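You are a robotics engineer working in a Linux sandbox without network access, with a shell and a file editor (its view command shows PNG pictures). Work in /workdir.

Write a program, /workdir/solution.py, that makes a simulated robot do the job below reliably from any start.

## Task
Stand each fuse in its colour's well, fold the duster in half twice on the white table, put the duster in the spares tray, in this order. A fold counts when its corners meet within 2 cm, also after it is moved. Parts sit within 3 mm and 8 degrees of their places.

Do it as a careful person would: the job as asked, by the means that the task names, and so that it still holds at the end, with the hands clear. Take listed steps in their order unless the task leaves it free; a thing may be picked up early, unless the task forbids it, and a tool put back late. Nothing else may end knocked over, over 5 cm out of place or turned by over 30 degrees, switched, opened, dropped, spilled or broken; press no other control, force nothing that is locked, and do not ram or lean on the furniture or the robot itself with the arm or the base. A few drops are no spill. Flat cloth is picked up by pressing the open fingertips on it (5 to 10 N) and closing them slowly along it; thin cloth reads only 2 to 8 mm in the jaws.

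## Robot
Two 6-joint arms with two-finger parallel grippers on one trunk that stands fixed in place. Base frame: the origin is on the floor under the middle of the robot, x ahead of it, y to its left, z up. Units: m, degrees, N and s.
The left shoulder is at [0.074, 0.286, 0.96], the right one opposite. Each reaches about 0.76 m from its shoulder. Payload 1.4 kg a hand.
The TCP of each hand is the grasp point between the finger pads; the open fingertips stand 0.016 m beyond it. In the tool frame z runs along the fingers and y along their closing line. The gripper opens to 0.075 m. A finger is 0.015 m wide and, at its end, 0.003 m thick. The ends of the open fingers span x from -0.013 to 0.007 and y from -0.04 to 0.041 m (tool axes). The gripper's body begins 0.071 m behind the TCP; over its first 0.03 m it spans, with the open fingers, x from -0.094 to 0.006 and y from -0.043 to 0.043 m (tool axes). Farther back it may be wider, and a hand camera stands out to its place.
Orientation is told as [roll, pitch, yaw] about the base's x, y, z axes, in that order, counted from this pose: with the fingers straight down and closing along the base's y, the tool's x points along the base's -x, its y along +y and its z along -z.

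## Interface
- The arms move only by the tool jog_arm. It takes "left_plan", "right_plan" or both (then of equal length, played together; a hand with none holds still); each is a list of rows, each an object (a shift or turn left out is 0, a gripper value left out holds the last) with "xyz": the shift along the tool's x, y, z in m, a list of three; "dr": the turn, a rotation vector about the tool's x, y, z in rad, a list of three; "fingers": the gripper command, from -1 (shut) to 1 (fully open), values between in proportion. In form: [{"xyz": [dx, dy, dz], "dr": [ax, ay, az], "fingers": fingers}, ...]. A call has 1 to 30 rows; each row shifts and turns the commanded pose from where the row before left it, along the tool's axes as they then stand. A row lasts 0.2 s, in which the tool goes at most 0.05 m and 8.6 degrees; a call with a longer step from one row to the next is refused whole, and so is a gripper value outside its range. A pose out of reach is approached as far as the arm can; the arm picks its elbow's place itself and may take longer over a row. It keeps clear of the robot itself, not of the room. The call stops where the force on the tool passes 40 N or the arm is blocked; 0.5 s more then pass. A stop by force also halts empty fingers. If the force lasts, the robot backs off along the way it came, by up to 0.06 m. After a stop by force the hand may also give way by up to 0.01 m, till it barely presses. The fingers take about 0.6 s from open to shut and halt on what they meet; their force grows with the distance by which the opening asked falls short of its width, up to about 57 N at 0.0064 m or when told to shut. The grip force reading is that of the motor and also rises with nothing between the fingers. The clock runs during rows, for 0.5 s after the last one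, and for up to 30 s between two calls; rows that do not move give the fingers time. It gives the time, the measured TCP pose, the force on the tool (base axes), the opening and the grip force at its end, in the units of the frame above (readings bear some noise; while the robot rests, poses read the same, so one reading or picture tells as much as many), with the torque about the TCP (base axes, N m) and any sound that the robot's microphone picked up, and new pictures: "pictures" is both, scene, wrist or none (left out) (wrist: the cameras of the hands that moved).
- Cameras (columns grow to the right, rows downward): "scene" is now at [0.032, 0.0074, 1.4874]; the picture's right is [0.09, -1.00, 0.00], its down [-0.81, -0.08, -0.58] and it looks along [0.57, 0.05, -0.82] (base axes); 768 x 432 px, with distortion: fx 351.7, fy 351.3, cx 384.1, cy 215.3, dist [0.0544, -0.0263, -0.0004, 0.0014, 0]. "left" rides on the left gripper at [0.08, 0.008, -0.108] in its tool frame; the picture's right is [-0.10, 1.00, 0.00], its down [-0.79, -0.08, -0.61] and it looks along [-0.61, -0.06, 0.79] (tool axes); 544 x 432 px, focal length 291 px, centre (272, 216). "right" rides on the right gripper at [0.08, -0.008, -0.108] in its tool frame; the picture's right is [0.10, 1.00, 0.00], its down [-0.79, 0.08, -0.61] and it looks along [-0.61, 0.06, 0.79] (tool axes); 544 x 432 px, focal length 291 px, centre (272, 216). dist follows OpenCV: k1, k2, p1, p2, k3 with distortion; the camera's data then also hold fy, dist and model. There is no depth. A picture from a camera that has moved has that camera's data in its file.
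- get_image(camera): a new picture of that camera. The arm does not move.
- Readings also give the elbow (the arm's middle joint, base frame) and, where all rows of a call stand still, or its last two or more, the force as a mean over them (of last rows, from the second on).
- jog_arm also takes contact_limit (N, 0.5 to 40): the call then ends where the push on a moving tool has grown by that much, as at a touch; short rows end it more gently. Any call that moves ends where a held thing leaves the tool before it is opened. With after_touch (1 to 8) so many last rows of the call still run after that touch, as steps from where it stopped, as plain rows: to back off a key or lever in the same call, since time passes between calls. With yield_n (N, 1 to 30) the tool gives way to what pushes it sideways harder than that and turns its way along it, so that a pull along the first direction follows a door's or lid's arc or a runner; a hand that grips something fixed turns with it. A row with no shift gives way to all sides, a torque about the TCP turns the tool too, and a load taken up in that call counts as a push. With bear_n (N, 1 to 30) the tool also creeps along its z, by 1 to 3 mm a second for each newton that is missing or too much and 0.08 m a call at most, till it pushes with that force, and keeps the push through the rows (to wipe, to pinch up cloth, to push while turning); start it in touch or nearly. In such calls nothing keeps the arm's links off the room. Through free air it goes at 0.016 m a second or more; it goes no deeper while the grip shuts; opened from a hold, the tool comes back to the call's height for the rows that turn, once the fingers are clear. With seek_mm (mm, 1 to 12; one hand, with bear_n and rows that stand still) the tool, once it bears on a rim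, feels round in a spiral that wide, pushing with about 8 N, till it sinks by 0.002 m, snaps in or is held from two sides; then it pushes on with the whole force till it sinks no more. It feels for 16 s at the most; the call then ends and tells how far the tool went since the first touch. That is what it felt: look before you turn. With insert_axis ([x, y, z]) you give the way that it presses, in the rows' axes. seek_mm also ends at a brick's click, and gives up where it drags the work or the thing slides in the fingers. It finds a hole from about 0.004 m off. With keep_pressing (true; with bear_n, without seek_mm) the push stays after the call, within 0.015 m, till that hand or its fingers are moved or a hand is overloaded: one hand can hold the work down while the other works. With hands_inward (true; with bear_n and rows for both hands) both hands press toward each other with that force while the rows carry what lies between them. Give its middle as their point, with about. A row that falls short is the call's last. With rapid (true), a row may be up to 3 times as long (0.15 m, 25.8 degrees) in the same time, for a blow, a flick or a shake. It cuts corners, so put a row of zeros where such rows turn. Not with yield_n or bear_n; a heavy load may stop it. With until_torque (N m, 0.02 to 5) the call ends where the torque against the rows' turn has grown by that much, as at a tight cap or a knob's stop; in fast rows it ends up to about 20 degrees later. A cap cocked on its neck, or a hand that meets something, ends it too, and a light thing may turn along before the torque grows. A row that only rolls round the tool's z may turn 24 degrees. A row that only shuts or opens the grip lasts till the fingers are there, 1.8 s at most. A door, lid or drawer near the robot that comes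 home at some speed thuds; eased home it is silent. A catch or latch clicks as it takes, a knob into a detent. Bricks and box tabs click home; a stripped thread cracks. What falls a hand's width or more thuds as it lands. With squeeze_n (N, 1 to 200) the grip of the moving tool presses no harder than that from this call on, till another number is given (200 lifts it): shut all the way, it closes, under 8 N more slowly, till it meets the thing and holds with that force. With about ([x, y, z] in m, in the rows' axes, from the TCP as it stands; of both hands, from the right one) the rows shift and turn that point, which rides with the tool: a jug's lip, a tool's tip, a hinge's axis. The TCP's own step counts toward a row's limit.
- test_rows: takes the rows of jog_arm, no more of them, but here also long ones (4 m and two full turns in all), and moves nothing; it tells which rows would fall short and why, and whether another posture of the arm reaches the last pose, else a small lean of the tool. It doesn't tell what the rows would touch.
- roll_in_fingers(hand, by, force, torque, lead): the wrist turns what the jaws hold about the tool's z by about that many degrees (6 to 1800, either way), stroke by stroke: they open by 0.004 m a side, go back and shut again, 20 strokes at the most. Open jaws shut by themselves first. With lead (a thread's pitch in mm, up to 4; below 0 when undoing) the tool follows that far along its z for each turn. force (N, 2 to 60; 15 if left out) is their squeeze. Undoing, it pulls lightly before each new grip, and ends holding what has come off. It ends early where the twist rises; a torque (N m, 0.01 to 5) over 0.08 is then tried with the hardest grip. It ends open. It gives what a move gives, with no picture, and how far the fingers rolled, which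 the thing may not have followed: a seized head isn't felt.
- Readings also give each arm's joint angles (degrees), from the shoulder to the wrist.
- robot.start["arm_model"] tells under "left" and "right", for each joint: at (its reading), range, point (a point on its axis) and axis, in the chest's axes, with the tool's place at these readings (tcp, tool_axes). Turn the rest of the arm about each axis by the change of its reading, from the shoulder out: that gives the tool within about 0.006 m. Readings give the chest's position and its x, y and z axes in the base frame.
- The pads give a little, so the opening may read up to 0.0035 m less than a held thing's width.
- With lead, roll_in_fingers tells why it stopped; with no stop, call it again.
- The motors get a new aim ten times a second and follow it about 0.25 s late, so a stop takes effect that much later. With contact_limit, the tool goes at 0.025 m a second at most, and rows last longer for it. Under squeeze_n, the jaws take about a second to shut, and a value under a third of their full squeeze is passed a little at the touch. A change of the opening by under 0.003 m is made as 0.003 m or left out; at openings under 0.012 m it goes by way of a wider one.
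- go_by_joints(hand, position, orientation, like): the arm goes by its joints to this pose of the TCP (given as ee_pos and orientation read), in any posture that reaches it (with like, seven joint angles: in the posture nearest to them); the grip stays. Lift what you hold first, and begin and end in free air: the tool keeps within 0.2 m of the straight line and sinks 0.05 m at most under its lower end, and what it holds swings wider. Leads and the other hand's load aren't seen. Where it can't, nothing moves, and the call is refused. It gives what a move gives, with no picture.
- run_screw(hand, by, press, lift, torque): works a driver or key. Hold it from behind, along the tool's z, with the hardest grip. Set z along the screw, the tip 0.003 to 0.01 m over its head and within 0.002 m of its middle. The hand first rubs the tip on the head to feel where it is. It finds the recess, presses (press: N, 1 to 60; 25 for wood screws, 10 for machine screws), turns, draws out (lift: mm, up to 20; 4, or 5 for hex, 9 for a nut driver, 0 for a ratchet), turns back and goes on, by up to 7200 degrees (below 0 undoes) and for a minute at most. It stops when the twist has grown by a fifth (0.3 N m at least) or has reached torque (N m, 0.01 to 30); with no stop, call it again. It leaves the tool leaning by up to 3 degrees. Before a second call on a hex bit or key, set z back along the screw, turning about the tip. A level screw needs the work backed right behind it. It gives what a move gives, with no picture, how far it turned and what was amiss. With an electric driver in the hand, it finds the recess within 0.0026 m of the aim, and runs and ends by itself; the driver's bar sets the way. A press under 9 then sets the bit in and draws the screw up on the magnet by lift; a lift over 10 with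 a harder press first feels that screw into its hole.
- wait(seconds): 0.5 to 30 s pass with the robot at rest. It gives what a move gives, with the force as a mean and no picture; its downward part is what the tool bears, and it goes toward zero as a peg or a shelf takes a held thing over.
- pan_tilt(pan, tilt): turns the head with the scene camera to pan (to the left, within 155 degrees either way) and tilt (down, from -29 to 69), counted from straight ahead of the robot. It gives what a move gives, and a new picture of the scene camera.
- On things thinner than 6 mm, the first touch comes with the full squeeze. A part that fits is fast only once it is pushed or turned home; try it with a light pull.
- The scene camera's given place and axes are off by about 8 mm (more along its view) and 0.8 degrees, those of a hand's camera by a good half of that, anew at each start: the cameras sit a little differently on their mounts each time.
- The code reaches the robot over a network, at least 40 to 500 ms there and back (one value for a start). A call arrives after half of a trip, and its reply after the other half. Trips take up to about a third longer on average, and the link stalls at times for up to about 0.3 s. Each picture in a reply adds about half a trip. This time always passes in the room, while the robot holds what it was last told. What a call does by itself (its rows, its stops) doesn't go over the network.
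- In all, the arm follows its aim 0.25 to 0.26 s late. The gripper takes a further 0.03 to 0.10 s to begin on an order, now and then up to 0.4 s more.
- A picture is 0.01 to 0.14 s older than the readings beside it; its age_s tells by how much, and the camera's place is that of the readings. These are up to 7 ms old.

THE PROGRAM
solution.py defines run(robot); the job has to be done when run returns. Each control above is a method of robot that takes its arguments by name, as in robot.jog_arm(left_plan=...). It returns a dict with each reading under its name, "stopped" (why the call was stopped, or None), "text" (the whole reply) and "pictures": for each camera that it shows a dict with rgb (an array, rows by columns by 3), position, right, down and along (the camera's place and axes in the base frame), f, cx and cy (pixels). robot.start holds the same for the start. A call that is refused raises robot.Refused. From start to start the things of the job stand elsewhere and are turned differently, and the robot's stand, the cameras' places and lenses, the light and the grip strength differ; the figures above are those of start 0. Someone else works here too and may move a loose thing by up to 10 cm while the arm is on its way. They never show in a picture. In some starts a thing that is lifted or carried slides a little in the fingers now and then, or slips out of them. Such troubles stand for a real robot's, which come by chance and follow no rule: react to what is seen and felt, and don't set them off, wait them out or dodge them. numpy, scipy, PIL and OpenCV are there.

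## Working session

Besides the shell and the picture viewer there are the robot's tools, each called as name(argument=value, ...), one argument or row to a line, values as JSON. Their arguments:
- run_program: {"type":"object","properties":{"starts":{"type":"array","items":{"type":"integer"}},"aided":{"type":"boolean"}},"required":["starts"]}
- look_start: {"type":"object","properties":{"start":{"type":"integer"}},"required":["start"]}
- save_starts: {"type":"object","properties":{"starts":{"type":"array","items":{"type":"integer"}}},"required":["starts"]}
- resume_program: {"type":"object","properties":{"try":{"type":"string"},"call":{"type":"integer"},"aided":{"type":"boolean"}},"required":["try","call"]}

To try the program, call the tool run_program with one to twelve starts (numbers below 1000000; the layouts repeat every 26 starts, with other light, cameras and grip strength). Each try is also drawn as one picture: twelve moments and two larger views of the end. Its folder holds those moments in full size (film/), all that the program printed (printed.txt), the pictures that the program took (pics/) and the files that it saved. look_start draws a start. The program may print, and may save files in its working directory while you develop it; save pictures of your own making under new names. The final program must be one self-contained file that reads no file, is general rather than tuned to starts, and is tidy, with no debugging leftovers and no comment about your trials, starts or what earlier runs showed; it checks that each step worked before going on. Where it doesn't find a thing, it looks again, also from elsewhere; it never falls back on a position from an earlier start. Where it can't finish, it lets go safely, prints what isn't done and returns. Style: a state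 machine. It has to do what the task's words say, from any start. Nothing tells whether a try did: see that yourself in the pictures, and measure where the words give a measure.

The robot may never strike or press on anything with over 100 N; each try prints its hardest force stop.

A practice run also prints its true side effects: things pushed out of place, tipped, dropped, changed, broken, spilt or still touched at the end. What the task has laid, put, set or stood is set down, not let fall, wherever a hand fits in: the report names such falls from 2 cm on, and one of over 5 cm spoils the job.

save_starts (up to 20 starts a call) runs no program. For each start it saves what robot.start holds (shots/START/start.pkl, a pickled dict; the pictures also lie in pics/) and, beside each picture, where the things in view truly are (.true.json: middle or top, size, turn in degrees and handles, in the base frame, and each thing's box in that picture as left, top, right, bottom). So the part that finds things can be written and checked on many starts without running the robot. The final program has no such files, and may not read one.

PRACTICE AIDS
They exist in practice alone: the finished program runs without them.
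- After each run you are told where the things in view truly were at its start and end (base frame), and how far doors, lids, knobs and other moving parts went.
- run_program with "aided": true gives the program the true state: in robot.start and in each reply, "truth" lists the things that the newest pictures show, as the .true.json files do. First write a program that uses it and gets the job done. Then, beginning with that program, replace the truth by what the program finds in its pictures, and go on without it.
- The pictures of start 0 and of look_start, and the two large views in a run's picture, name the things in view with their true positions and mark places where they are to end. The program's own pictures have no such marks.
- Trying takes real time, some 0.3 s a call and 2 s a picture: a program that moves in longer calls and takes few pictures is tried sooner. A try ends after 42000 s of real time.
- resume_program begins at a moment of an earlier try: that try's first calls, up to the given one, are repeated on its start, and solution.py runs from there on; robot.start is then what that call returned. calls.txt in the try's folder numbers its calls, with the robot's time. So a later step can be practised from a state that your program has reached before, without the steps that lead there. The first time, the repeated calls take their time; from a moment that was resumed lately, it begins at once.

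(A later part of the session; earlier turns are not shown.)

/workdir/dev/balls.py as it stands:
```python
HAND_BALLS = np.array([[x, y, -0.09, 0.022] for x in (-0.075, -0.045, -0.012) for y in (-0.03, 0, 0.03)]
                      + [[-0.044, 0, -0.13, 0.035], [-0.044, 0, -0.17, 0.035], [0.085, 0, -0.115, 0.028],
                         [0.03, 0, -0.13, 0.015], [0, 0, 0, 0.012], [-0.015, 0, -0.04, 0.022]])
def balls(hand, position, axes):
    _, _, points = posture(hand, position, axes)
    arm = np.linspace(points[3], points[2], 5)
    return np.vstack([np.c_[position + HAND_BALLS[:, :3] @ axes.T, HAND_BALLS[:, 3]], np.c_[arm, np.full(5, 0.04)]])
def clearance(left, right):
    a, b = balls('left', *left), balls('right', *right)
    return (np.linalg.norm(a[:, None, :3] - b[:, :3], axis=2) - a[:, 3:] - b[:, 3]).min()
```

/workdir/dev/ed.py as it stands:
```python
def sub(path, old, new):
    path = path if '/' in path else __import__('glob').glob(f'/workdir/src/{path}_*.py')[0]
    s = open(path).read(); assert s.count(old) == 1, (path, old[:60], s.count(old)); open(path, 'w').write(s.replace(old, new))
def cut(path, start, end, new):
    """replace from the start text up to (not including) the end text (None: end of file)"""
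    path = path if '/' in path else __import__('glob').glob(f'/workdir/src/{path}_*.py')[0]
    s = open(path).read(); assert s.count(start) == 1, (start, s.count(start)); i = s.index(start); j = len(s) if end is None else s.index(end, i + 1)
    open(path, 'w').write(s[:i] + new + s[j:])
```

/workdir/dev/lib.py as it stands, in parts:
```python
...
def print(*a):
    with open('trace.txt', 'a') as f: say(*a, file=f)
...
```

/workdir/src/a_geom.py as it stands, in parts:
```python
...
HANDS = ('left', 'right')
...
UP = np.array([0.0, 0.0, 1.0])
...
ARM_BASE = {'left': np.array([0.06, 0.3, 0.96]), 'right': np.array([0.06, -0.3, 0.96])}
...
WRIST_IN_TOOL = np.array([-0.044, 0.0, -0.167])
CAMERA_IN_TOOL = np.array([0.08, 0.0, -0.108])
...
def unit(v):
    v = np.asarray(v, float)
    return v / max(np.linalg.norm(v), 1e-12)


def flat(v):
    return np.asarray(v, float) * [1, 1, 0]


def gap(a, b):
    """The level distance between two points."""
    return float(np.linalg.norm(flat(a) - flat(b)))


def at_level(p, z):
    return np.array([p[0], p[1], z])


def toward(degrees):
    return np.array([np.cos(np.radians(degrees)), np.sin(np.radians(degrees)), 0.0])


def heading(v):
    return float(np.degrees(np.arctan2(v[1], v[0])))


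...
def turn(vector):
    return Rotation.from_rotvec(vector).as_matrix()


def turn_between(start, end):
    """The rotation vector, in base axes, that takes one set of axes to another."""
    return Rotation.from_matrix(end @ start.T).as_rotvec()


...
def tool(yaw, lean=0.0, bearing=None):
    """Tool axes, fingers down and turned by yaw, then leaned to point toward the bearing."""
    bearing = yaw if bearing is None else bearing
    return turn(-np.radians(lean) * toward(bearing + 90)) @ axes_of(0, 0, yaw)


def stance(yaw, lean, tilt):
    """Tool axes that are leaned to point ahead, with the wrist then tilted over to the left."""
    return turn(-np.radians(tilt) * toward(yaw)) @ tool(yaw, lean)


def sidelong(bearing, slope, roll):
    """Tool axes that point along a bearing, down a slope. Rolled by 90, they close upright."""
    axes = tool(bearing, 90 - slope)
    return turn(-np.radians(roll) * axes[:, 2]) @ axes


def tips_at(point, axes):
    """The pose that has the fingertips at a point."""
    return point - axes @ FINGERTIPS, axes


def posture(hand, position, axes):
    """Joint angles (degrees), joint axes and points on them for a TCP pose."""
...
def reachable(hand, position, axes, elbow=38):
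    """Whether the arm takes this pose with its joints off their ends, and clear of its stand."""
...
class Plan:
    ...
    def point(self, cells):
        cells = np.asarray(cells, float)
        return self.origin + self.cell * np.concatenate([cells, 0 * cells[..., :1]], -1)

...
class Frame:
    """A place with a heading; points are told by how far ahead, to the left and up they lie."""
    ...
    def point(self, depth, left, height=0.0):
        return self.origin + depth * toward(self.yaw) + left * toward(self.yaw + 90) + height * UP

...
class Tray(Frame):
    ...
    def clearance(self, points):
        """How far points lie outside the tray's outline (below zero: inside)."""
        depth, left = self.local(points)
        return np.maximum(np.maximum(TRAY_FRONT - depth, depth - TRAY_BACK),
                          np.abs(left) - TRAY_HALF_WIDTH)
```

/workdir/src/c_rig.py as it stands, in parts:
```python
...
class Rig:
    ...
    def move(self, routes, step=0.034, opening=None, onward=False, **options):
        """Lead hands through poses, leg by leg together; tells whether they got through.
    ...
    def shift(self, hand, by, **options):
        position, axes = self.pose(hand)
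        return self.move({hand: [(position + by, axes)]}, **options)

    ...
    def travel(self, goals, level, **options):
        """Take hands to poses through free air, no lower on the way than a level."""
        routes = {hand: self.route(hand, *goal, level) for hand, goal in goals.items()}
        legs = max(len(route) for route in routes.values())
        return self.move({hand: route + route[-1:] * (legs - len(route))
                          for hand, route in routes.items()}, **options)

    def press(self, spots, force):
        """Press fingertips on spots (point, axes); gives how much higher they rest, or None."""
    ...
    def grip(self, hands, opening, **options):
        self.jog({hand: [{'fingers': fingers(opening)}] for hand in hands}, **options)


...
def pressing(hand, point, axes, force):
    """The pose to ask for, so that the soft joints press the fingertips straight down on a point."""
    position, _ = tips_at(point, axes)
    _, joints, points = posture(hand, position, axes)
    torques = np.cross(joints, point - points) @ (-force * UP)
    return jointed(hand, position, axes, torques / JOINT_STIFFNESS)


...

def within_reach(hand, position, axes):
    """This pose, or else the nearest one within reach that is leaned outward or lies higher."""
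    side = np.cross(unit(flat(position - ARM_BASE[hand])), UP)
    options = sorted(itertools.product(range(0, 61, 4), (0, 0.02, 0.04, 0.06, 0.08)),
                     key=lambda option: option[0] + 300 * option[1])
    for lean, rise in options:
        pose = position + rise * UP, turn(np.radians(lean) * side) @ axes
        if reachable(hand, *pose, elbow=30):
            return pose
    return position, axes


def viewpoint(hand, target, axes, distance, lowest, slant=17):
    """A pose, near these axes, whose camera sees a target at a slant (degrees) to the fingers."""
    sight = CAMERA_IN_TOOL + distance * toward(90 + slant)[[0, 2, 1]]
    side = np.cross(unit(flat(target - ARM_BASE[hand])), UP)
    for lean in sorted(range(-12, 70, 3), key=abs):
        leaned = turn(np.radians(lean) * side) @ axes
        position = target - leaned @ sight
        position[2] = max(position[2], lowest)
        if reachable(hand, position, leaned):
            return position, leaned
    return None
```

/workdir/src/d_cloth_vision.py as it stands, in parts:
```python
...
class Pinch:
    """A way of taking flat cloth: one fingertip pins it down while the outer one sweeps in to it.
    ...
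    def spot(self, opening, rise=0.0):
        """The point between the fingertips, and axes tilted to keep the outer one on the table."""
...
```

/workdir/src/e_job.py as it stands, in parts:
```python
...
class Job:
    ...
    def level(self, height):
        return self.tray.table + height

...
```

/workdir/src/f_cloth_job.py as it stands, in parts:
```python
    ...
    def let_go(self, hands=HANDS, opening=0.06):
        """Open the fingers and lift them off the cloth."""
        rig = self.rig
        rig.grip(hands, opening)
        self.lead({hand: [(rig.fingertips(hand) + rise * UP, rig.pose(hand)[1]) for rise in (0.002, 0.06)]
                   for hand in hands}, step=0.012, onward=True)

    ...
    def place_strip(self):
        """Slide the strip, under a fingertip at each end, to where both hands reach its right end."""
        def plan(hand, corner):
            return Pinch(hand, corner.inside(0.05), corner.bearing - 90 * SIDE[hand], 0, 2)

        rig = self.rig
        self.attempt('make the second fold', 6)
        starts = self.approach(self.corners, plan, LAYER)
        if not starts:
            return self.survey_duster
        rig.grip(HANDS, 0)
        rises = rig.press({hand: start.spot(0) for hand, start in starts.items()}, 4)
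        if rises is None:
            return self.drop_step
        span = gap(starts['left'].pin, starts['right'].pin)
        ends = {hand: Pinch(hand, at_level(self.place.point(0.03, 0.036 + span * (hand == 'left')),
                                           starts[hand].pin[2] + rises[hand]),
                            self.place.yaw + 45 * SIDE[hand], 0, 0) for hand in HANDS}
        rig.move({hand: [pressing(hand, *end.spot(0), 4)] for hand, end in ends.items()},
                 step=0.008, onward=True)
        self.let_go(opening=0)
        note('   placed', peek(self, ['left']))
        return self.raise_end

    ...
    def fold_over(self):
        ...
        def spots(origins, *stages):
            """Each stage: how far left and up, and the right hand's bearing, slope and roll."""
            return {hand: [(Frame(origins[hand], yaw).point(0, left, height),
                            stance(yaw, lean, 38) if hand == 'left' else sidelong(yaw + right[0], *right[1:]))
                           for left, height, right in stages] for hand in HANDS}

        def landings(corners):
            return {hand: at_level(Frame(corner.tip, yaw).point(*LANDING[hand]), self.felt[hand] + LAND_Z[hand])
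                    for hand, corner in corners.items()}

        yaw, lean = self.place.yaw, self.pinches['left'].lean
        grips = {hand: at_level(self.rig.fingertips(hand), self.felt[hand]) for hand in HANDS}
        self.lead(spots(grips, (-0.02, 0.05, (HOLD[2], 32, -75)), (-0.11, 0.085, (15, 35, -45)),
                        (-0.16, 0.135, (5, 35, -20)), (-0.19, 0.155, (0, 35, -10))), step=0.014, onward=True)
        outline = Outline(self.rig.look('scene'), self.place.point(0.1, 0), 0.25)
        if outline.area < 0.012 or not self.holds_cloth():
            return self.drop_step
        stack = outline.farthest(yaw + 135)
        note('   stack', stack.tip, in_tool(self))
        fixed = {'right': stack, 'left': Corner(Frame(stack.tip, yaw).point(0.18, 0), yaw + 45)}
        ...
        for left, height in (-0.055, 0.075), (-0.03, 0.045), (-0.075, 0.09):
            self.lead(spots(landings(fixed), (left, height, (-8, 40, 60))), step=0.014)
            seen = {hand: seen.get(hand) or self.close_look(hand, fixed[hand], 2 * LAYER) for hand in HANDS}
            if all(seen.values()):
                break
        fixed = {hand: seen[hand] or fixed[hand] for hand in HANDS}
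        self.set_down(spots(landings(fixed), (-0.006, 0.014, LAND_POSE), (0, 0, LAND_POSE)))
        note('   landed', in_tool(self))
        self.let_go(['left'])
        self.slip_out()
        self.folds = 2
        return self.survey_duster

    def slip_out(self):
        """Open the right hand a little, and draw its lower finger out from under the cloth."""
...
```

```bash
cd /workdir && cat > /tmp/cl.py <<'E'
exec(open('/workdir/src/a_geom.py').read()); exec(open('/workdir/dev/balls.py').read())
def pair(left,right):
    a,b=balls('left',*left),balls('right',*right)
    D=(np.linalg.norm(a[:, None, :3] - b[:, :3], axis=2) - a[:, 3:] - b[:, 3]); i,j=np.unravel_index(D.argmin(),D.shape); return round(1e3*D.min()),i,j
yaw=15
L=np.array([.5297,.1257,.778]); R=np.array([.4042,.1056,.7607])
for left,h,r in ((-0.12,0.12,(-4,38,30)),(-0.055,.075,(-8,40,60)),(-0.03,.045,(-8,40,60)),(0,0,(-12,42,85))):
    rp=tips_at(Frame(R,yaw).point(0,left,h),sidelong(yaw+r[0],*r[1:]))
    print(left,h,r,posture('right',*rp)[0].round(),posture('right',*rp)[2][2:5].round(3).tolist())
    for dy,lean,tilt in ((0,4,38),(0,4,20),(0,0,0),(0,4,55),(0,-10,38),(-30,4,38),(-30,10,20),(-30,10,0),(30,4,38)):
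        lp=tips_at(Frame(L,yaw).point(0,left,h),stance(yaw+dy,lean,tilt))
        print('    ',dy,lean,tilt,pair(lp,rp),reachable('left',*lp,elbow=25),posture('left',*lp)[0].round())
E
python /tmp/cl.py
```

```text
-0.12 0.12 (-4, 38, 30) [ 49.  21. 113.   0. -29.  -4.] [[0.136, -0.213, 1.206], [0.279, -0.05, 1.076], [0.313, -0.011, 1.025]]
     0 4 38 (28, np.int64(11), np.int64(1)) True [-19.  59.  42.  52. -28. -42.]
     0 4 20 (19, np.int64(11), np.int64(0)) False [-23.  71.  14.  80. -13. -41.]
     0 0 0 (33, np.int64(11), np.int64(0)) False [-27.  72.  14.  94.   0. -42.]
     0 4 55 (36, np.int64(11), np.int64(2)) True [-15.  50.  70.  21. -42. -48.]
     0 -10 38 (63, np.int64(11), np.int64(1)) False [-17.  75.  14.  79. -37. -33.]
     -30 4 38 (86, np.int64(11), np.int64(2)) False [-19.  74.  14.  84. -37.  -8.]
     -30 10 20 (51, np.int64(11), np.int64(1)) False [-24.  71.  14.  82. -18. -12.]
     -30 10 0 (22, np.int64(11), np.int64(0)) False [-30.  70.  14.  86.   3. -15.]
     30 4 38 (-6, np.int64(11), np.int64(0)) True [-23.  40.  77.  26. -10. -72.]
-0.055 0.075 (-8, 40, 60) [ 59.  39.  98.   7. -37. -21.] [[0.156, -0.142, 1.166], [0.266, 0.039, 1.03], [0.289, 0.077, 0.971]]
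     0 4 38 (17, np.int64(11), np.int64(0)) True [-13.  51.  67.  38. -31. -36.]
     0 4 20 (24, np.int64(11), np.int64(0)) True [-17.  62.  38.  65. -14. -35.]
     0 0 0 (57, np.int64(18), np.int64(0)) False [-22.  75.  14.  91.   0. -37.]
     0 4 55 (29, np.int64(11), np.int64(0)) True [ -9.  48.  83.  15. -46. -41.]
     0 -10 38 (52, np.int64(11), np.int64(0)) False [-11.  79.  14.  79. -38. -26.]
     -30 4 38 (75, np.int64(11), np.int64(0)) False [-13.  78.  14.  85. -38.  -1.]
     -30 10 20 (40, np.int64(11), np.int64(0)) False [-18.  74.  14.  80. -19.  -7.]
     -30 10 0 (22, np.int64(11), np.int64(0)) False [-25.  73.  14.  83.   2. -10.]
     30 4 38 (10, np.int64(11), np.int64(3)) True [-16.  36.  95.  13. -14. -67.]
-0.03 0.045 (-8, 40, 60) [ 61.  46.  93.   7. -38. -19.] [[0.161, -0.117, 1.145], [0.262, 0.064, 1.001], [0.283, 0.101, 0.941]]
     0 4 38 (17, np.int64(11), np.int64(0)) True [-10.  51.  74.  33. -32. -33.]
     0 4 20 (24, np.int64(11), np.int64(0)) True [-15.  58.  54.  55. -15. -33.]
     0 0 0 (57, np.int64(11), np.int64(0)) False [-20.  77.  14.  89.   0. -35.]
     0 4 55 (29, np.int64(11), np.int64(0)) True [ -6.  50.  87.  11. -48. -37.]
     0 -10 38 (52, np.int64(11), np.int64(0)) True [ -9.  72.  35.  67. -39. -23.]
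     -30 4 38 (75, np.int64(11), np.int64(0)) False [-11.  81.  14.  84. -38.   2.]
     -30 10 20 (40, np.int64(11), np.int64(0)) True [-16.  66.  37.  66. -20.  -5.]
     -30 10 0 (22, np.int64(11), np.int64(0)) False [-23.  72.  23.  76.   1.  -8.]
     30 4 38 (10, np.int64(11), np.int64(3)) True [-13.  37. 101.   7. -15. -65.]
0 0 (-12, 42, 85) [ 65.  60.  78.  14. -41. -34.] [[0.165, -0.075, 1.093], [0.254, 0.114, 0.951], [0.269, 0.144, 0.886]]
     0 4 38 (27, np.int64(11), np.int64(0)) True [ -7.  53.  81.  26. -33. -29.]
     0 4 20 (42, np.int64(11), np.int64(3)) True [-12.  57.  66.  45. -16. -30.]
     0 0 0 (54, np.int64(19), np.int64(15)) False [-18.  82.  14.  84.   0. -33.]
     0 4 55 (23, np.int64(11), np.int64(0)) True [ -2.  55.  89.   7. -49. -33.]
     0 -10 38 (60, np.int64(11), np.int64(0)) True [ -6.  71.  47.  59. -39. -19.]
     -30 4 38 (75, np.int64(11), np.int64(0)) False [ -8.  86.  14.  81. -38.   6.]
     -30 10 20 (48, np.int64(11), np.int64(0)) True [-13.  62.  54.  54. -20.  -2.]
     -30 10 0 (40, np.int64(11), np.int64(3)) True [-20.  62.  52.  56.   1.  -5.]
     30 4 38 (18, np.int64(11), np.int64(6)) True [-10.  41. 106.  -2. -17. -61.]
```

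```bash
cd /workdir && cat > /tmp/cl.py <<'E'
exec(open('/workdir/src/a_geom.py').read()); exec(open('/workdir/dev/balls.py').read())
src=open('/workdir/src/c_rig.py').read(); exec(src[src.index('def within_reach'):src.index('def viewpoint')])
yaw=15
for L,R in (([.5297,.1257,.778],[.4042,.1056,.7607]),([.545,.16,.778],[.42,.14,.7607])):
  for dy,lean,tilt in itertools.product((0,-10,-20),(-4,4,12),(30,45)):
    out=[]
    for left,h,r in ((-0.12,0.12,(-4,38,30)),(-0.055,.075,(-8,40,60)),(-0.03,.045,(-8,40,60)),(0,0,(-12,42,85))):
        rp=within_reach('right',*tips_at(Frame(R,yaw).point(0,left,h),sidelong(yaw+r[0],*r[1:])))
        l0=tips_at(Frame(L,yaw).point(0,left,h),stance(yaw+dy,lean,tilt)); lp=within_reach('left',*l0)
        out.append((round(1e3*clearance(lp,rp)),round(np.degrees(np.linalg.norm(turn_between(l0[1],lp[1]))))))
    print(dy,lean,tilt,out)
E
python /tmp/cl.py
```

```text
0 -4 30 [(33, 12), (30, 4), (37, 0), (52, 0)]
0 -4 45 [(48, 4), (39, 0), (39, 0), (42, 0)]
0 4 30 [(21, 4), (18, 0), (18, 0), (34, 0)]
0 4 45 [(32, 0), (20, 0), (20, 0), (23, 0)]
0 12 30 [(8, 0), (2, 0), (2, 0), (17, 0)]
0 12 45 [(16, 0), (5, 0), (5, 0), (9, 0)]
-10 -4 30 [(44, 20), (39, 8), (44, 4), (61, 0)]
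-10 -4 45 [(64, 12), (57, 4), (60, 0), (60, 0)]
-10 4 30 [(32, 12), (30, 0), (30, 0), (41, 0)]
-10 4 45 [(48, 4), (41, 0), (41, 0), (39, 0)]
-10 12 30 [(20, 4), (12, 0), (12, 0), (23, 0)]
-10 12 45 [(32, 0), (24, 0), (24, 0), (21, 0)]
-20 -4 30 [(60, 28), (50, 16), (52, 12), (60, 8)]
-20 -4 45 [(87, 24), (77, 16), (76, 12), (71, 8)]
-20 4 30 [(47, 16), (42, 4), (46, 0), (53, 0)]
-20 4 45 [(69, 12), (61, 4), (62, 0), (60, 0)]
-20 12 30 [(35, 8), (28, 0), (28, 0), (33, 0)]
-20 12 45 [(53, 0), (46, 0), (46, 0), (40, 0)]
0 -4 30 [(30, 16), (29, 4), (36, 0), (52, 0)]
0 -4 45 [(47, 4), (39, 0), (39, 0), (41, 0)]
0 4 30 [(17, 8), (17, 0), (17, 0), (34, 0)]
0 4 45 [(31, 0), (20, 0), (20, 0), (23, 0)]
0 12 30 [(7, 0), (2, 0), (2, 0), (17, 0)]
0 12 45 [(15, 0), (5, 0), (5, 0), (8, 0)]
-10 -4 30 [(42, 20), (34, 12), (38, 8), (52, 4)]
-10 -4 45 [(63, 16), (55, 8), (56, 4), (54, 4)]
-10 4 30 [(31, 12), (24, 4), (29, 0), (40, 0)]
-10 4 45 [(48, 4), (40, 0), (40, 0), (39, 0)]
-10 12 30 [(19, 4), (11, 0), (11, 0), (22, 0)]
-10 12 45 [(32, 0), (23, 0), (23, 0), (20, 0)]
-20 -4 30 [(57, 28), (47, 20), (47, 16), (52, 12)]
-20 -4 45 [(86, 28), (76, 20), (74, 16), (67, 12)]
-20 4 30 [(45, 20), (38, 8), (41, 4), (53, 0)]
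-20 4 45 [(68, 16), (60, 8), (60, 4), (59, 0)]
-20 12 30 [(34, 8), (28, 0), (28, 0), (32, 0)]
-20 12 45 [(52, 4), (45, 0), (45, 0), (40, 0)]
```

```bash
cd /workdir/dev && python - <<'E'
from ed import *
sub('f',"stance(yaw, lean, 38) if hand","stance(yaw - 12, 4, 44) if hand")
sub('f',"        yaw, lean = self.place.yaw, self.pinches['left'].lean\n","        yaw = self.place.yaw\n")
sub('f',"""        self.let_go(['left'])
        self.slip_out()
""","""        self.let_go(['left'])
        self.rig.shift('left', 0.1 * toward(yaw + 100) + 0.02 * UP)
        self.slip_out()
""")
cut('f',"        rig.grip(HANDS, 0)\n        rises = rig.press({hand: start.spot(0)","        self.let_go(opening=0)\n","""        span, strokes = gap(starts['left'].pin, starts['right'].pin), {}
        for hand, start in starts.items():
            end = at_level(self.place.point(0.03, 0.036 + span * (hand == 'left')), start.pin[2])
            yaw = heading(start.pin + end - 2 * ARM_BASE[hand])
            strokes[hand] = start.pin, end, tool(yaw, max(Pinch(hand, point, yaw, 0).lean for point in (start.pin, end)))
        rig.travel({hand: tips_at(start + 0.04 * UP, axes) for hand, (start, _, axes) in strokes.items()},
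                   self.level(0.04), opening=0)
        rises = rig.press({hand: (start, axes) for hand, (start, _, axes) in strokes.items()}, 4)
        if rises is None:
            return self.drop_step
        rig.move({hand: [pressing(hand, end + rises[hand] * UP, axes, 4)] for hand, (_, end, axes) in strokes.items()},
                 step=0.008, onward=True)
""")
E
cd .. && sed -n '/def place_strip/,/def scoop/p' src/f_cloth_job.py | tail -12; python dev/build.py extra=w1 && for s in 1 23; do V=0 python dev/mock.py $s c 2>&1 | tail -3; sed -n '/place_strip/,$p' /tmp/mock/trace.txt | grep -E "^#|unreach|CLEAR|Trace|Error|by "  | cut -c1-130 | awk '{k=$1 $2; if(k!=p||$1!="unreachable")print; p=k}' | tail -32; done
python - <<'E'
exec(open('/workdir/src/a_geom.py').read())
for axes in (sidelong(3,42,85),sidelong(70,38,-90)):
    back = unit(flat(WRIST_IN_TOOL @ axes.T)); a2=turn(np.radians(18) * np.cross(back, UP)) @ axes
    print(axes[:,2].round(2),a2[:,2].round(2),back.round(2), (axes@CAMERA_IN_TOOL).round(3), (axes@WRIST_IN_TOOL).round(3))
E
```

```text
        rig.travel({hand: tips_at(start + 0.04 * UP, axes) for hand, (start, _, axes) in strokes.items()},
                   self.level(0.04), opening=0)
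        rises = rig.press({hand: (start, axes) for hand, (start, _, axes) in strokes.items()}, 4)
        if rises is None:
            return self.drop_step
        rig.move({hand: [pressing(hand, end + rises[hand] * UP, axes, 4)] for hand, (_, end, axes) in strokes.items()},
                 step=0.008, onward=True)
        self.let_go(opening=0)
        note('   placed', peek(self, ['left']))
        return self.raise_end

    def scoop(self, way):
1766 lines
The job is done.
time 5.936255693435669
#71 t=144 place_strip
#83 t=174 raise_end
   CLEARANCE 58
   unreachable left [0.5235 0.1574 0.7568] [-18 85 15 83 11 -33]
   CLEARANCE 60
#91 t=189 take_corners
#106 t=197 fold_over
   CLEARANCE 49
   CLEARANCE 42
   CLEARANCE 42
   CLEARANCE 40
   CLEARANCE 43
   CLEARANCE 43
   CLEARANCE 43
#124 t=221 survey_duster
#127 t=228 place_square
#136 t=238 take_square
   by 60
#149 t=247 stow
   by 50
#156 t=259 survey_duster
#158 t=261 finish
The job is done.
time 6.306669235229492
#71 t=149 place_strip
#83 t=179 raise_end
   unreachable left [0.5236 0.1574 0.7568] [-18 83 20 80 11 -33]
#91 t=194 take_corners
#106 t=202 fold_over
   CLEARANCE 48
   CLEARANCE 41
   CLEARANCE 41
   CLEARANCE 38
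   CLEARANCE 40
   CLEARANCE 40
   CLEARANCE 40
#124 t=226 survey_duster
#127 t=233 place_square
#135 t=244 take_square
   by 60
#148 t=254 stow
   by 35
   unreachable right [0.6647 -0.3463 0.7835] [-16 87 17 48 36 38]
#156 t=266 survey_duster
   unreachable right [0.6523 -0.3641 0.8586] [-14 78 14 62 22 32]
#158 t=269 finish
[ 0.74  0.04 -0.67] [ 0.51  0.11 -0.85] [-0.96  0.29  0.  ] [-0.081 -0.084  0.067] [-0.124  0.037  0.115]
[ 0.27  0.74 -0.62] [ 0.26  0.51 -0.82] [-0.03 -1.    0.  ] [-0.104 -0.053  0.066] [-0.004 -0.139  0.103]
```

run_program(
  starts=[157,159,161,186,188,191,219,220],
  aided=true,
)

```text
start 157: the program ran to its end; ended at 353 s after 193 calls; force stops 0; side effects: none; picture: runs/050_start157/film.png
truly, at the start (base frame, m): green spare fuse middle [0.306, -0.33, 0.769], turned -76.0 degrees; red spare fuse middle [0.301, -0.127, 0.769], turned -52.0 degrees; blue spare fuse middle [0.342, -0.467, 0.769], turned -68.0 degrees; yellow spare fuse middle [0.304, -0.233, 0.769], turned -93.0 degrees; white spare fuse middle [0.323, -0.42, 0.769], turned -92.0 degrees; duster middle [0.469, 0.184, 0.762], its own corners [[0.407, 0.269, 0.741], [0.392, 0.139, 0.768], [0.453, 0.082, 0.741], [0.573, 0.306, 0.741]], 29% lying open; white table top [0.533, -0.021, 0.74], turned -81.0 degrees; spares tray top [0.574, -0.318, 0.744], turned -81.0 degrees; spares tray middle [0.544, -0.323, 0.755], turned -81.0 degrees
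truly, at the end (base frame, m): green spare fuse middle [0.306, -0.33, 0.769], turned -76.0 degrees; red spare fuse middle [0.301, -0.127, 0.769], turned -52.0 degrees; blue spare fuse middle [0.342, -0.467, 0.769], turned -68.0 degrees; yellow spare fuse middle [0.304, -0.233, 0.769], turned -93.0 degrees; white spare fuse middle [0.323, -0.42, 0.769], turned -92.0 degrees; duster middle [0.569, -0.295, 0.751], its own corners [[0.505, -0.204, 0.748], [0.475, -0.203, 0.774], [0.471, -0.215, 0.768], [0.505, -0.205, 0.745]], 27% lying open; white table top [0.533, -0.021, 0.74], turned -81.0 degrees; spares tray top [0.574, -0.318, 0.744], turned -81.0 degrees; spares tray middle [0.544, -0.323, 0.755], turned -81.0 degrees
The job is done.

start 159: the program ran to its end; ended at 340 s after 192 calls; force stops 0; side effects: none; picture: runs/050_start159/film.png
truly, at the start (base frame, m): green spare fuse middle [0.298, -0.284, 0.769], turned -94.0 degrees; red spare fuse middle [0.269, -0.168, 0.769], turned -86.0 degrees; blue spare fuse middle [0.311, -0.423, 0.769], turned -100.0 degrees; yellow spare fuse middle [0.285, -0.218, 0.769], turned -92.0 degrees; white spare fuse middle [0.3, -0.333, 0.769], turned -75.0 degrees; duster middle [0.479, 0.199, 0.762], its own corners [[0.423, 0.288, 0.741], [0.398, 0.16, 0.768], [0.455, 0.098, 0.741], [0.592, 0.312, 0.741]], 29% lying open; white table top [0.527, -0.01, 0.74], turned -86.0 degrees; spares tray top [0.545, -0.31, 0.744], turned -86.0 degrees; spares tray middle [0.514, -0.312, 0.755], turned -86.0 degrees
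truly, at the end (base frame, m): green spare fuse middle [0.298, -0.284, 0.769], turned -94.0 degrees; red spare fuse middle [0.269, -0.168, 0.769], turned -86.0 degrees; blue spare fuse middle [0.311, -0.423, 0.769], turned -100.0 degrees; yellow spare fuse middle [0.285, -0.218, 0.769], turned -92.0 degrees; white spare fuse middle [0.3, -0.333, 0.769], turned -75.0 degrees; duster middle [0.54, -0.285, 0.749], its own corners [[0.472, -0.193, 0.752], [0.456, -0.182, 0.776], [0.446, -0.199, 0.77], [0.474, -0.193, 0.751]], 28% lying open; white table top [0.527, -0.01, 0.74], turned -86.0 degrees; spares tray top [0.545, -0.31, 0.744], turned -86.0 degrees; spares tray middle [0.514, -0.312, 0.755], turned -86.0 degrees
The job is done.

start 161: the program ran to its end; ended at 298 s after 168 calls; force stops 0; side effects: none; picture: runs/050_start161/film.png
truly, at the start (base frame, m): green spare fuse middle [0.278, -0.343, 0.769], turned -86.0 degrees; red spare fuse middle [0.401, -0.155, 0.769], turned -119.0 degrees; blue spare fuse middle [0.302, -0.462, 0.769], turned -82.0 degrees; yellow spare fuse middle [0.286, -0.249, 0.769], turned -69.0 degrees; white spare fuse middle [0.277, -0.414, 0.769], turned -82.0 degrees; duster middle [0.454, 0.16, 0.762], its own corners [[0.396, 0.248, 0.741], [0.374, 0.119, 0.768], [0.433, 0.059, 0.741], [0.563, 0.277, 0.741]], 29% lying open; white table top [0.508, -0.048, 0.74], turned -84.0 degrees; spares tray top [0.534, -0.346, 0.744], turned -84.0 degrees; spares tray middle [0.503, -0.35, 0.755], turned -84.0 degrees
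truly, at the end (base frame, m): green spare fuse middle [0.278, -0.343, 0.769], turned -86.0 degrees; red spare fuse middle [0.401, -0.155, 0.769], turned -119.0 degrees; blue spare fuse middle [0.302, -0.462, 0.769], turned -82.0 degrees; yellow spare fuse middle [0.286, -0.249, 0.769], turned -69.0 degrees; white spare fuse middle [0.277, -0.414, 0.769], turned -82.0 degrees; duster middle [0.537, -0.326, 0.749], its own corners [[0.468, -0.23, 0.763], [0.458, -0.254, 0.749], [0.436, -0.258, 0.752], [0.437, -0.237, 0.756]], 29% lying open; white table top [0.508, -0.048, 0.74], turned -84.0 degrees; spares tray top [0.534, -0.347, 0.744], turned -84.0 degrees; spares tray middle [0.504, -0.35, 0.755], turned -84.0 degrees
The job is done.

start 186: the program ran to its end; ended at 336 s after 160 calls; force stops 0; side effects: none; picture: runs/050_start186/film.png
truly, at the start (base frame, m): green spare fuse middle [0.323, -0.283, 0.769], turned -110.0 degrees; red spare fuse middle [0.284, -0.19, 0.769], turned -66.0 degrees; blue spare fuse middle [0.373, -0.461, 0.769], turned -56.0 degrees; yellow spare fuse middle [0.292, -0.111, 0.769], turned -104.0 degrees; white spare fuse middle [0.33, -0.337, 0.769], turned -80.0 degrees; duster middle [0.428, 0.215, 0.762], its own corners [[0.36, 0.296, 0.741], [0.353, 0.166, 0.768], [0.418, 0.112, 0.741], [0.524, 0.343, 0.741]], 29% lying open; white table top [0.504, 0.014, 0.74], turned -78.0 degrees; spares tray top [0.563, -0.28, 0.744], turned -78.0 degrees; spares tray middle [0.532, -0.286, 0.755], turned -78.0 degrees
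truly, at the end (base frame, m): green spare fuse middle [0.323, -0.283, 0.769], turned -110.0 degrees; red spare fuse middle [0.284, -0.19, 0.769], turned -66.0 degrees; blue spare fuse middle [0.373, -0.461, 0.769], turned -56.0 degrees; yellow spare fuse middle [0.292, -0.111, 0.769], turned -104.0 degrees; white spare fuse middle [0.33, -0.337, 0.769], turned -80.0 degrees; duster middle [0.544, -0.28, 0.749], its own corners [[0.458, -0.195, 0.747], [0.434, -0.214, 0.745], [0.431, -0.215, 0.746], [0.459, -0.2, 0.745]], 27% lying open; white table top [0.504, 0.014, 0.74], turned -78.0 degrees; spares tray top [0.563, -0.28, 0.744], turned -78.0 degrees; spares tray middle [0.532, -0.286, 0.755], turned -78.0 degrees
The job is done.

start 188: the program ran to its end; ended at 272 s after 175 calls; force stops 0; side effects: none; picture: runs/050_start188/film.png
truly, at the start (base frame, m): green spare fuse middle [0.244, -0.33, 0.769], turned -75.0 degrees; red spare fuse middle [0.279, -0.18, 0.769], turned -113.0 degrees; blue spare fuse middle [0.249, -0.452, 0.769], turned -67.0 degrees; yellow spare fuse middle [0.251, -0.22, 0.769], turned -80.0 degrees; white spare fuse middle [0.25, -0.405, 0.769], turned -85.0 degrees; duster middle [0.451, 0.155, 0.762], its own corners [[0.396, 0.244, 0.741], [0.37, 0.117, 0.768], [0.426, 0.054, 0.741], [0.565, 0.267, 0.741]], 29% lying open; white table top [0.497, -0.055, 0.74], turned -86.0 degrees; spares tray top [0.511, -0.355, 0.744], turned -86.0 degrees; spares tray middle [0.48, -0.357, 0.755], turned -86.0 degrees
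truly, at the end (base frame, m): green spare fuse middle [0.244, -0.33, 0.769], turned -75.0 degrees; red spare fuse middle [0.279, -0.18, 0.769], turned -113.0 degrees; blue spare fuse middle [0.249, -0.452, 0.769], turned -67.0 degrees; yellow spare fuse middle [0.251, -0.22, 0.769], turned -80.0 degrees; white spare fuse middle [0.25, -0.405, 0.769], turned -85.0 degrees; duster middle [0.451, 0.155, 0.762], its own corners [[0.396, 0.244, 0.741], [0.37, 0.117, 0.768], [0.426, 0.054, 0.741], [0.565, 0.267, 0.741]], 29% lying open; white table top [0.497, -0.055, 0.74], turned -86.0 degrees; spares tray top [0.511, -0.355, 0.744], turned -86.0 degrees; spares tray middle [0.48, -0.357, 0.755], turned -86.0 degrees
Stopped: could not find the tray
Not done: stand the fuses in their wells; fold the duster twice; put the duster in the tray

start 191: the program ran to its end; ended at 393 s after 191 calls; force stops 0; side effects: none; picture: runs/050_start191/film.png
truly, at the start (base frame, m): green spare fuse middle [0.271, -0.331, 0.769], turned -81.0 degrees; red spare fuse middle [0.283, -0.128, 0.769], turned -116.0 degrees; blue spare fuse middle [0.303, -0.453, 0.769], turned -103.0 degrees; yellow spare fuse middle [0.26, -0.198, 0.769], turned -113.0 degrees; white spare fuse middle [0.3, -0.408, 0.769], turned -74.0 degrees; duster middle [0.437, 0.182, 0.762], its own corners [[0.376, 0.267, 0.741], [0.359, 0.138, 0.768], [0.42, 0.08, 0.741], [0.542, 0.303, 0.741]], 29% lying open; white table top [0.5, -0.024, 0.74], turned -82.0 degrees; spares tray top [0.538, -0.321, 0.744], turned -82.0 degrees; spares tray middle [0.507, -0.326, 0.755], turned -82.0 degrees
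truly, at the end (base frame, m): green spare fuse middle [0.271, -0.331, 0.769], turned -81.0 degrees; red spare fuse middle [0.283, -0.128, 0.769], turned -116.0 degrees; blue spare fuse middle [0.303, -0.453, 0.769], turned -103.0 degrees; yellow spare fuse middle [0.26, -0.198, 0.769], turned -113.0 degrees; white spare fuse middle [0.3, -0.408, 0.769], turned -74.0 degrees; duster middle [0.436, 0.275, 0.743], its own corners [[0.294, 0.418, 0.765], [0.426, 0.078, 0.747], [0.432, 0.07, 0.741], [0.298, 0.41, 0.753]], 50% lying open; white table top [0.5, -0.024, 0.74], turned -82.0 degrees; spares tray top [0.538, -0.321, 0.744], turned -82.0 degrees; spares tray middle [0.507, -0.326, 0.755], turned -82.0 degrees
Not done: stand the fuses in their wells; fold the duster twice; put the duster in the tray

start 219: the program ran to its end; ended at 338 s after 166 calls; force stops 0; side effects: none; picture: runs/050_start219/film.png
truly, at the start (base frame, m): green spare fuse middle [0.34, -0.308, 0.769], turned -90.0 degrees; red spare fuse middle [0.375, -0.114, 0.769], turned -90.0 degrees; blue spare fuse middle [0.396, -0.472, 0.769], turned -76.0 degrees; yellow spare fuse middle [0.33, -0.229, 0.769], turned -88.0 degrees; white spare fuse middle [0.348, -0.383, 0.769], turned -77.0 degrees; duster middle [0.446, 0.207, 0.762], its own corners [[0.376, 0.285, 0.741], [0.373, 0.155, 0.768], [0.44, 0.104, 0.741], [0.538, 0.338, 0.741]], 29% lying open; white table top [0.529, 0.009, 0.74], turned -76.0 degrees; spares tray top [0.597, -0.283, 0.744], turned -76.0 degrees; spares tray middle [0.567, -0.291, 0.755], turned -76.0 degrees
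truly, at the end (base frame, m): green spare fuse middle [0.34, -0.308, 0.769], turned -90.0 degrees; red spare fuse middle [0.375, -0.114, 0.769], turned -90.0 degrees; blue spare fuse middle [0.396, -0.472, 0.769], turned -76.0 degrees; yellow spare fuse middle [0.33, -0.229, 0.769], turned -88.0 degrees; white spare fuse middle [0.348, -0.383, 0.769], turned -77.0 degrees; duster middle [0.586, -0.281, 0.749], its own corners [[0.516, -0.186, 0.747], [0.485, -0.195, 0.745], [0.482, -0.202, 0.749], [0.512, -0.191, 0.745]], 27% lying open; white table top [0.529, 0.009, 0.74], turned -76.0 degrees; spares tray top [0.597, -0.283, 0.744], turned -76.0 degrees; spares tray middle [0.567, -0.291, 0.755], turned -76.0 degrees
The job is done.

start 220: the program ran to its end; ended at 237 s after 135 calls; force stops 0; side effects: none; picture: runs/050_start220/film.png
truly, at the start (base frame, m): green spare fuse middle [0.278, -0.248, 0.769], turned -93.0 degrees; red spare fuse middle [0.289, -0.133, 0.769], turned -97.0 degrees; blue spare fuse middle [0.327, -0.425, 0.769], turned -71.0 degrees; yellow spare fuse middle [0.294, -0.201, 0.769], turned -89.0 degrees; white spare fuse middle [0.289, -0.311, 0.769], turned -88.0 degrees; duster middle [0.431, 0.251, 0.762], its own corners [[0.367, 0.334, 0.741], [0.355, 0.205, 0.768], [0.417, 0.148, 0.741], [0.533, 0.374, 0.741]], 29% lying open; white table top [0.499, 0.047, 0.74], turned -80.0 degrees; spares tray top [0.545, -0.249, 0.744], turned -80.0 degrees; spares tray middle [0.514, -0.254, 0.755], turned -80.0 degrees
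truly, at the end (base frame, m): green spare fuse middle [0.278, -0.248, 0.769], turned -93.0 degrees; red spare fuse middle [0.289, -0.133, 0.769], turned -97.0 degrees; blue spare fuse middle [0.327, -0.425, 0.769], turned -71.0 degrees; yellow spare fuse middle [0.294, -0.201, 0.769], turned -89.0 degrees; white spare fuse middle [0.289, -0.311, 0.769], turned -88.0 degrees; duster middle [0.446, 0.143, 0.744], its own corners [[0.382, 0.206, 0.742], [0.287, 0.166, 0.741], [0.29, 0.164, 0.744], [0.387, 0.199, 0.741]], 33% lying open; white table top [0.499, 0.047, 0.74], turned -80.0 degrees; spares tray top [0.545, -0.249, 0.744], turned -80.0 degrees; spares tray middle [0.514, -0.254, 0.755], turned -80.0 degrees
Not done: stand the fuses in their wells; fold the duster twice; put the duster in the tray
```

```bash
cd /workdir && python dev/sum.py 50; sed -n '/raise_end/,/place_square/p' runs/050_start186/trace.txt | cut -c1-190; grep -E "calibrated|^#" runs/050_start188/trace.txt | cut -c1-150
```

```text
157 heap 2.5/2.5 flat 1.8/1.8 STRIP 189x381 L(-2,4,1) R(4,12,8) 8.1 2 
      SQ 207x200 0(-3,4,2) 1(-41,1,0) 2(-32,-11,4) top22 =41 2 
      SQ 204x189 0(0,1,3) 1(-28,10,29) 2(-35,-1,23) top34 =42
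159 heap 2.6/2.2 flat 1.8/2 STRIP 188x381 L(0,9,14) R(2,9,10) 6.8 2 !#157 
      SQ 199x204 0(-3,5,2) 1(-32,13,0) 2(-24,1,4) top23 =34 1.9 
      SQ 200x194 0(-2,1,1) 1(-15,15,25) 2(-29,1,19) top37 =34
161 heap 2.8/2.8 flat 1.7/1.7 STRIP 202x383 L(30,14,-2) R(18,12,8) 5.6 2.5 
      SQ 203x194 0(25,21,0) 1(19,-9,-1) 2(2,-8,-2) top30 =37 2 
      SQ 200x200 0(32,-1,7) 1(16,-22,-7) 2(-6,-20,-4) top30 =44
186 heap 2.4/4.8 flat 1.7/2 STRIP 190x383 L(0,7,9) R(0,13,8) 7.1 2.4 !#126 
      SQ 204x195 0(-2,7,2) 1(-19,-18,0) 2(-21,-18,4) top20 =31 6 
      SQ 202x195 0(0,5,2) 1(-28,-7,0) 2(-31,-7,1) top39 =34
188
191 heap 3.6/6.3 flat 1.9/2 STRIP 190x386 L(8,6,26) R(0,10,8) 6.1 0 STRIP 190x376 L(-2,9,12) R(-25,0,1) 7 0 STRIP 191x377 L(-2,9,12) R(-4,9,6)
219 heap 2.5/5.6 flat 1.9/1.5 STRIP 184x380 L(7,8,12) R(3,7,10) 7.4 2.5 !#132 
      SQ 205x193 0(0,9,1) 1(-29,-5,0) 2(-29,-14,5) top19 =37 5.6 
      SQ 200x195 0(5,4,2) 1(-27,3,0) 2(-32,-3,4) top37 =38
220 heap 2.4/5.2 flat 2/1.8 STRIP 189x381 L(-2,7,0) R(2,8,11) 8 2.5 
      SQ 224x212 0(-3,8,1) 1(-105,-6,0) 2(-103,-9,3) top25 =105
#87 t=194 raise_end
  #90 pic left
  corner left ([540.3 114.1 747.5], [-19 -13 0], -3, 0.9494)
   arrive {left: [-4.7074 -0.9283 -5.8012]} ([-0.1 -0.9 0.4])
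   arrive {left: [-4.1874 1.0812 -8.5337]} ([-0.3 -1.2 0.3])
   pressed {left: ([-8.5 3.4 -2.4], 12.3)}
TRUTH [[282 433 4] [374 76 9] [374 65 1] [284 426 1]] top 20 | 0-3 [0 7 3] 1-2 [3 11 8] 2-3 [-7 -372 0] spread 379
   closed {left: (7.1, 2, [-4 -12 1])}
TRUTH [[280 431 4] [413 89 6] [415 78 1] [283 424 1]] top 73 | 0-3 [-1 8 3] 1-2 [1 11 5] 2-3 [38 -368 0] spread 378
#97 t=218 take_corners
  #99 pic right
TRUTH [[280 431 4] [413 89 7] [415 78 1] [283 424 1]] top 73 | 0-3 [-1 8 3] 1-2 [1 11 6] 2-3 [38 -368 0] spread 378
  corner right ([413.7 76.6 743.8], [29 -3 0], 18, 0.5294)
TRUTH [[280 431 4] [413 89 6] [415 78 1] [283 424 1]] top 73 | 0-3 [-1 8 3] 1-2 [1 11 5] 2-3 [38 -368 0] spread 378
   arrive {right: [0.6257 -0.2211 1.6933]} ([-0.3 0.2 0.1])
   pressed {right: ([1.7 -0.1 2.6], 2.7)}
TRUTH [[280 431 4] [417 93 6] [420 83 1] [283 424 1]] top 73 | 0-3 [-1 8 3] 1-2 [0 10 5] 2-3 [44 -365 0] spread 375
  #105 pic right
TRUTH [[280 431 4] [417 93 7] [420 83 1] [283 424 1]] top 73 | 0-3 [-1 8 3] 1-2 [0 10 6] 2-3 [44 -365 0] spread 375
   slid [6 -5 0] 
TRUTH [[280 431 4] [401 97 8] [405 88 1] [283 424 1]] top 73 | 0-3 [-1 8 3] 1-2 [-2 10 7] 2-3 [31 -356 0] spread 365
  #107 pic right
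   slid [5 -1 3] 
TRUTH [[280 428 4] [410 112 52] [412 87 18] [283 421 1]] top 73 | 0-3 [-1 8 3] 1-2 [5 25 34] 2-3 [38 -356 17] spread 366
  #110 pic right
   closed {right: (2.4, 0)}  rel tips [[-37 4 24] [-42 -21 -10]]
#110 t=234 fold_over
TRUTH [[366 196 4] [453 -40 162] [445 -72 159] [368 189 1]] top 165 | 0-3 [0 7 3] 1-2 [16 29 3] 2-3 [7 -272 158] spread 320
  #112 pic scene
TRUTH [[366 196 4] [452 -41 163] [445 -72 160] [368 189 1]] top 165 | 0-3 [0 7 3] 1-2 [15 28 3] 2-3 [7 -272 159] spread 320
   stack [0.3741 0.1979 0.7429] rel tips [[-37 36 8] [-52 8 5]]
TRUTH [[366 196 4] [412 85 136] [402 56 154] [369 189 1]] top 157 | 0-3 [-1 8 3] 1-2 [17 25 -18] 2-3 [-3 -137 153] spread 208
TRUTH [[366 196 4] [382 128 93] [381 113 115] [369 189 1]] top 117 | 0-3 [-1 8 3] 1-2 [5 14 -22] 2-3 [-8 -77 114] spread 139
  #115 pic left
TRUTH [[366 196 4] [382 127 93] [381 112 115] [369 189 1]] top 117 | 0-3 [-1 8 3] 1-2 [5 14 -22] 2-3 [-8 -77 114] spread 140
  corner left ([548.2 244.5 743.1], [0 0 0], 0, 0.7169)
  #116 pic right
  corner right ([364.8 197.9 745.8], [-9 0 0], 0, 0.823)
TRUTH [[366 196 4] [379 166 21] [366 156 59] [369 189 1]] top 63 | 0-3 [-1 8 3] 1-2 [15 6 -38] 2-3 [-11 -31 58] spread 68
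TRUTH [[366 197 6] [374 168 6] [364 162 39] [369 189 1]] top 43 | 0-3 [-1 9 5] 1-2 [11 3 -33] 2-3 [-12 -25 38] spread 48
   arrive {left: [-17.2835 -4.1723 -14.6095], right: [8.5986 -2.4624 4.2417]} ([0.7 -4.5 0.5], [-0.5 2 0.6])
TRUTH [[366 197 5] [376 173 5] [363 166 39] [369 189 1]] top 43 | 0-3 [-1 9 4] 1-2 [14 3 -34] 2-3 [-12 -21 38] spread 46
   arrive {left: [-15.8433 -2.3836 -13.9634], right: [7.875 0.9361 4.4147]} ([0.3 -3.9 0.2], [-1.4 1.6 0.8])
  #120 pic left
TRUTH [[366 197 5] [376 173 5] [364 166 39] [369 189 1]] top 43 | 0-3 [-1 9 4] 1-2 [13 4 -34] 2-3 [-11 -21 38] spread 46
  #121 pic right
   aimed {left: [516.7 196.7 759.2], right: [405.7 184.9 764.5]} 
   landed rel tips [[-32 -4 -19] [-45 -7 15]]
TRUTH [[326 202 4] [319 179 1] [315 173 28] [329 195 1]] top 30 | 0-3 [-1 8 3] 1-2 [5 5 -27] 2-3 [-19 -18 27] spread 39
TRUTH [[326 202 4] [319 178 1] [314 173 27] [329 195 1]] top 30 | 0-3 [-1 8 3] 1-2 [6 4 -26] 2-3 [-20 -17 26] spread 39
TRUTH [[324 200 3] [314 174 1] [310 174 9] [328 194 1]] top 20 | 0-3 [-2 7 2] 1-2 [4 -1 -8] 2-3 [-23 -15 8] spread 30
TRUTH [[254 198 3] [249 171 4] [245 170 11] [259 191 1]] top 20 | 0-3 [-3 8 2] 1-2 [4 0 -7] 2-3 [-19 -17 10] spread 30
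  #126 ! right hand out of reach, approached as far as the arm can: row 11 (row 11: the arm can't take that pose from this posture; short by 0.007 m and 3.0 degrees)
  #127 pic right
   released 
#127 t=266 survey_duster
TRUTH [[253 194 3] [243 166 1] [241 165 5] [257 188 1]] top 20 | 0-3 [-2 7 2] 1-2 [2 0 -4] 2-3 [-21 -18 4] spread 31
  #130 pic scene
survey [0.3617 0.0304 0.7429] 38.19 size 0.2035 0.1947 0.989
#130 t=276 place_square
#0 t=0 find_tray
#3 t=5 calibrate
#28 t=46 find_tray
#32 t=48 calibrate
#57 t=90 find_tray
#61 t=93 calibrate
#86 t=135 find_tray
#90 t=138 calibrate
#115 t=180 find_tray
#119 t=182 calibrate
#144 t=225 find_tray
#148 t=227 calibrate
#173 t=270 find_tray
```

```bash
cd /workdir && python dev/at.py 50 'take_corners' 1,2,3,4,5,6,7,8,9,10,11 4 0.7 - 186
```

```text
(906, 2152, 3)
```

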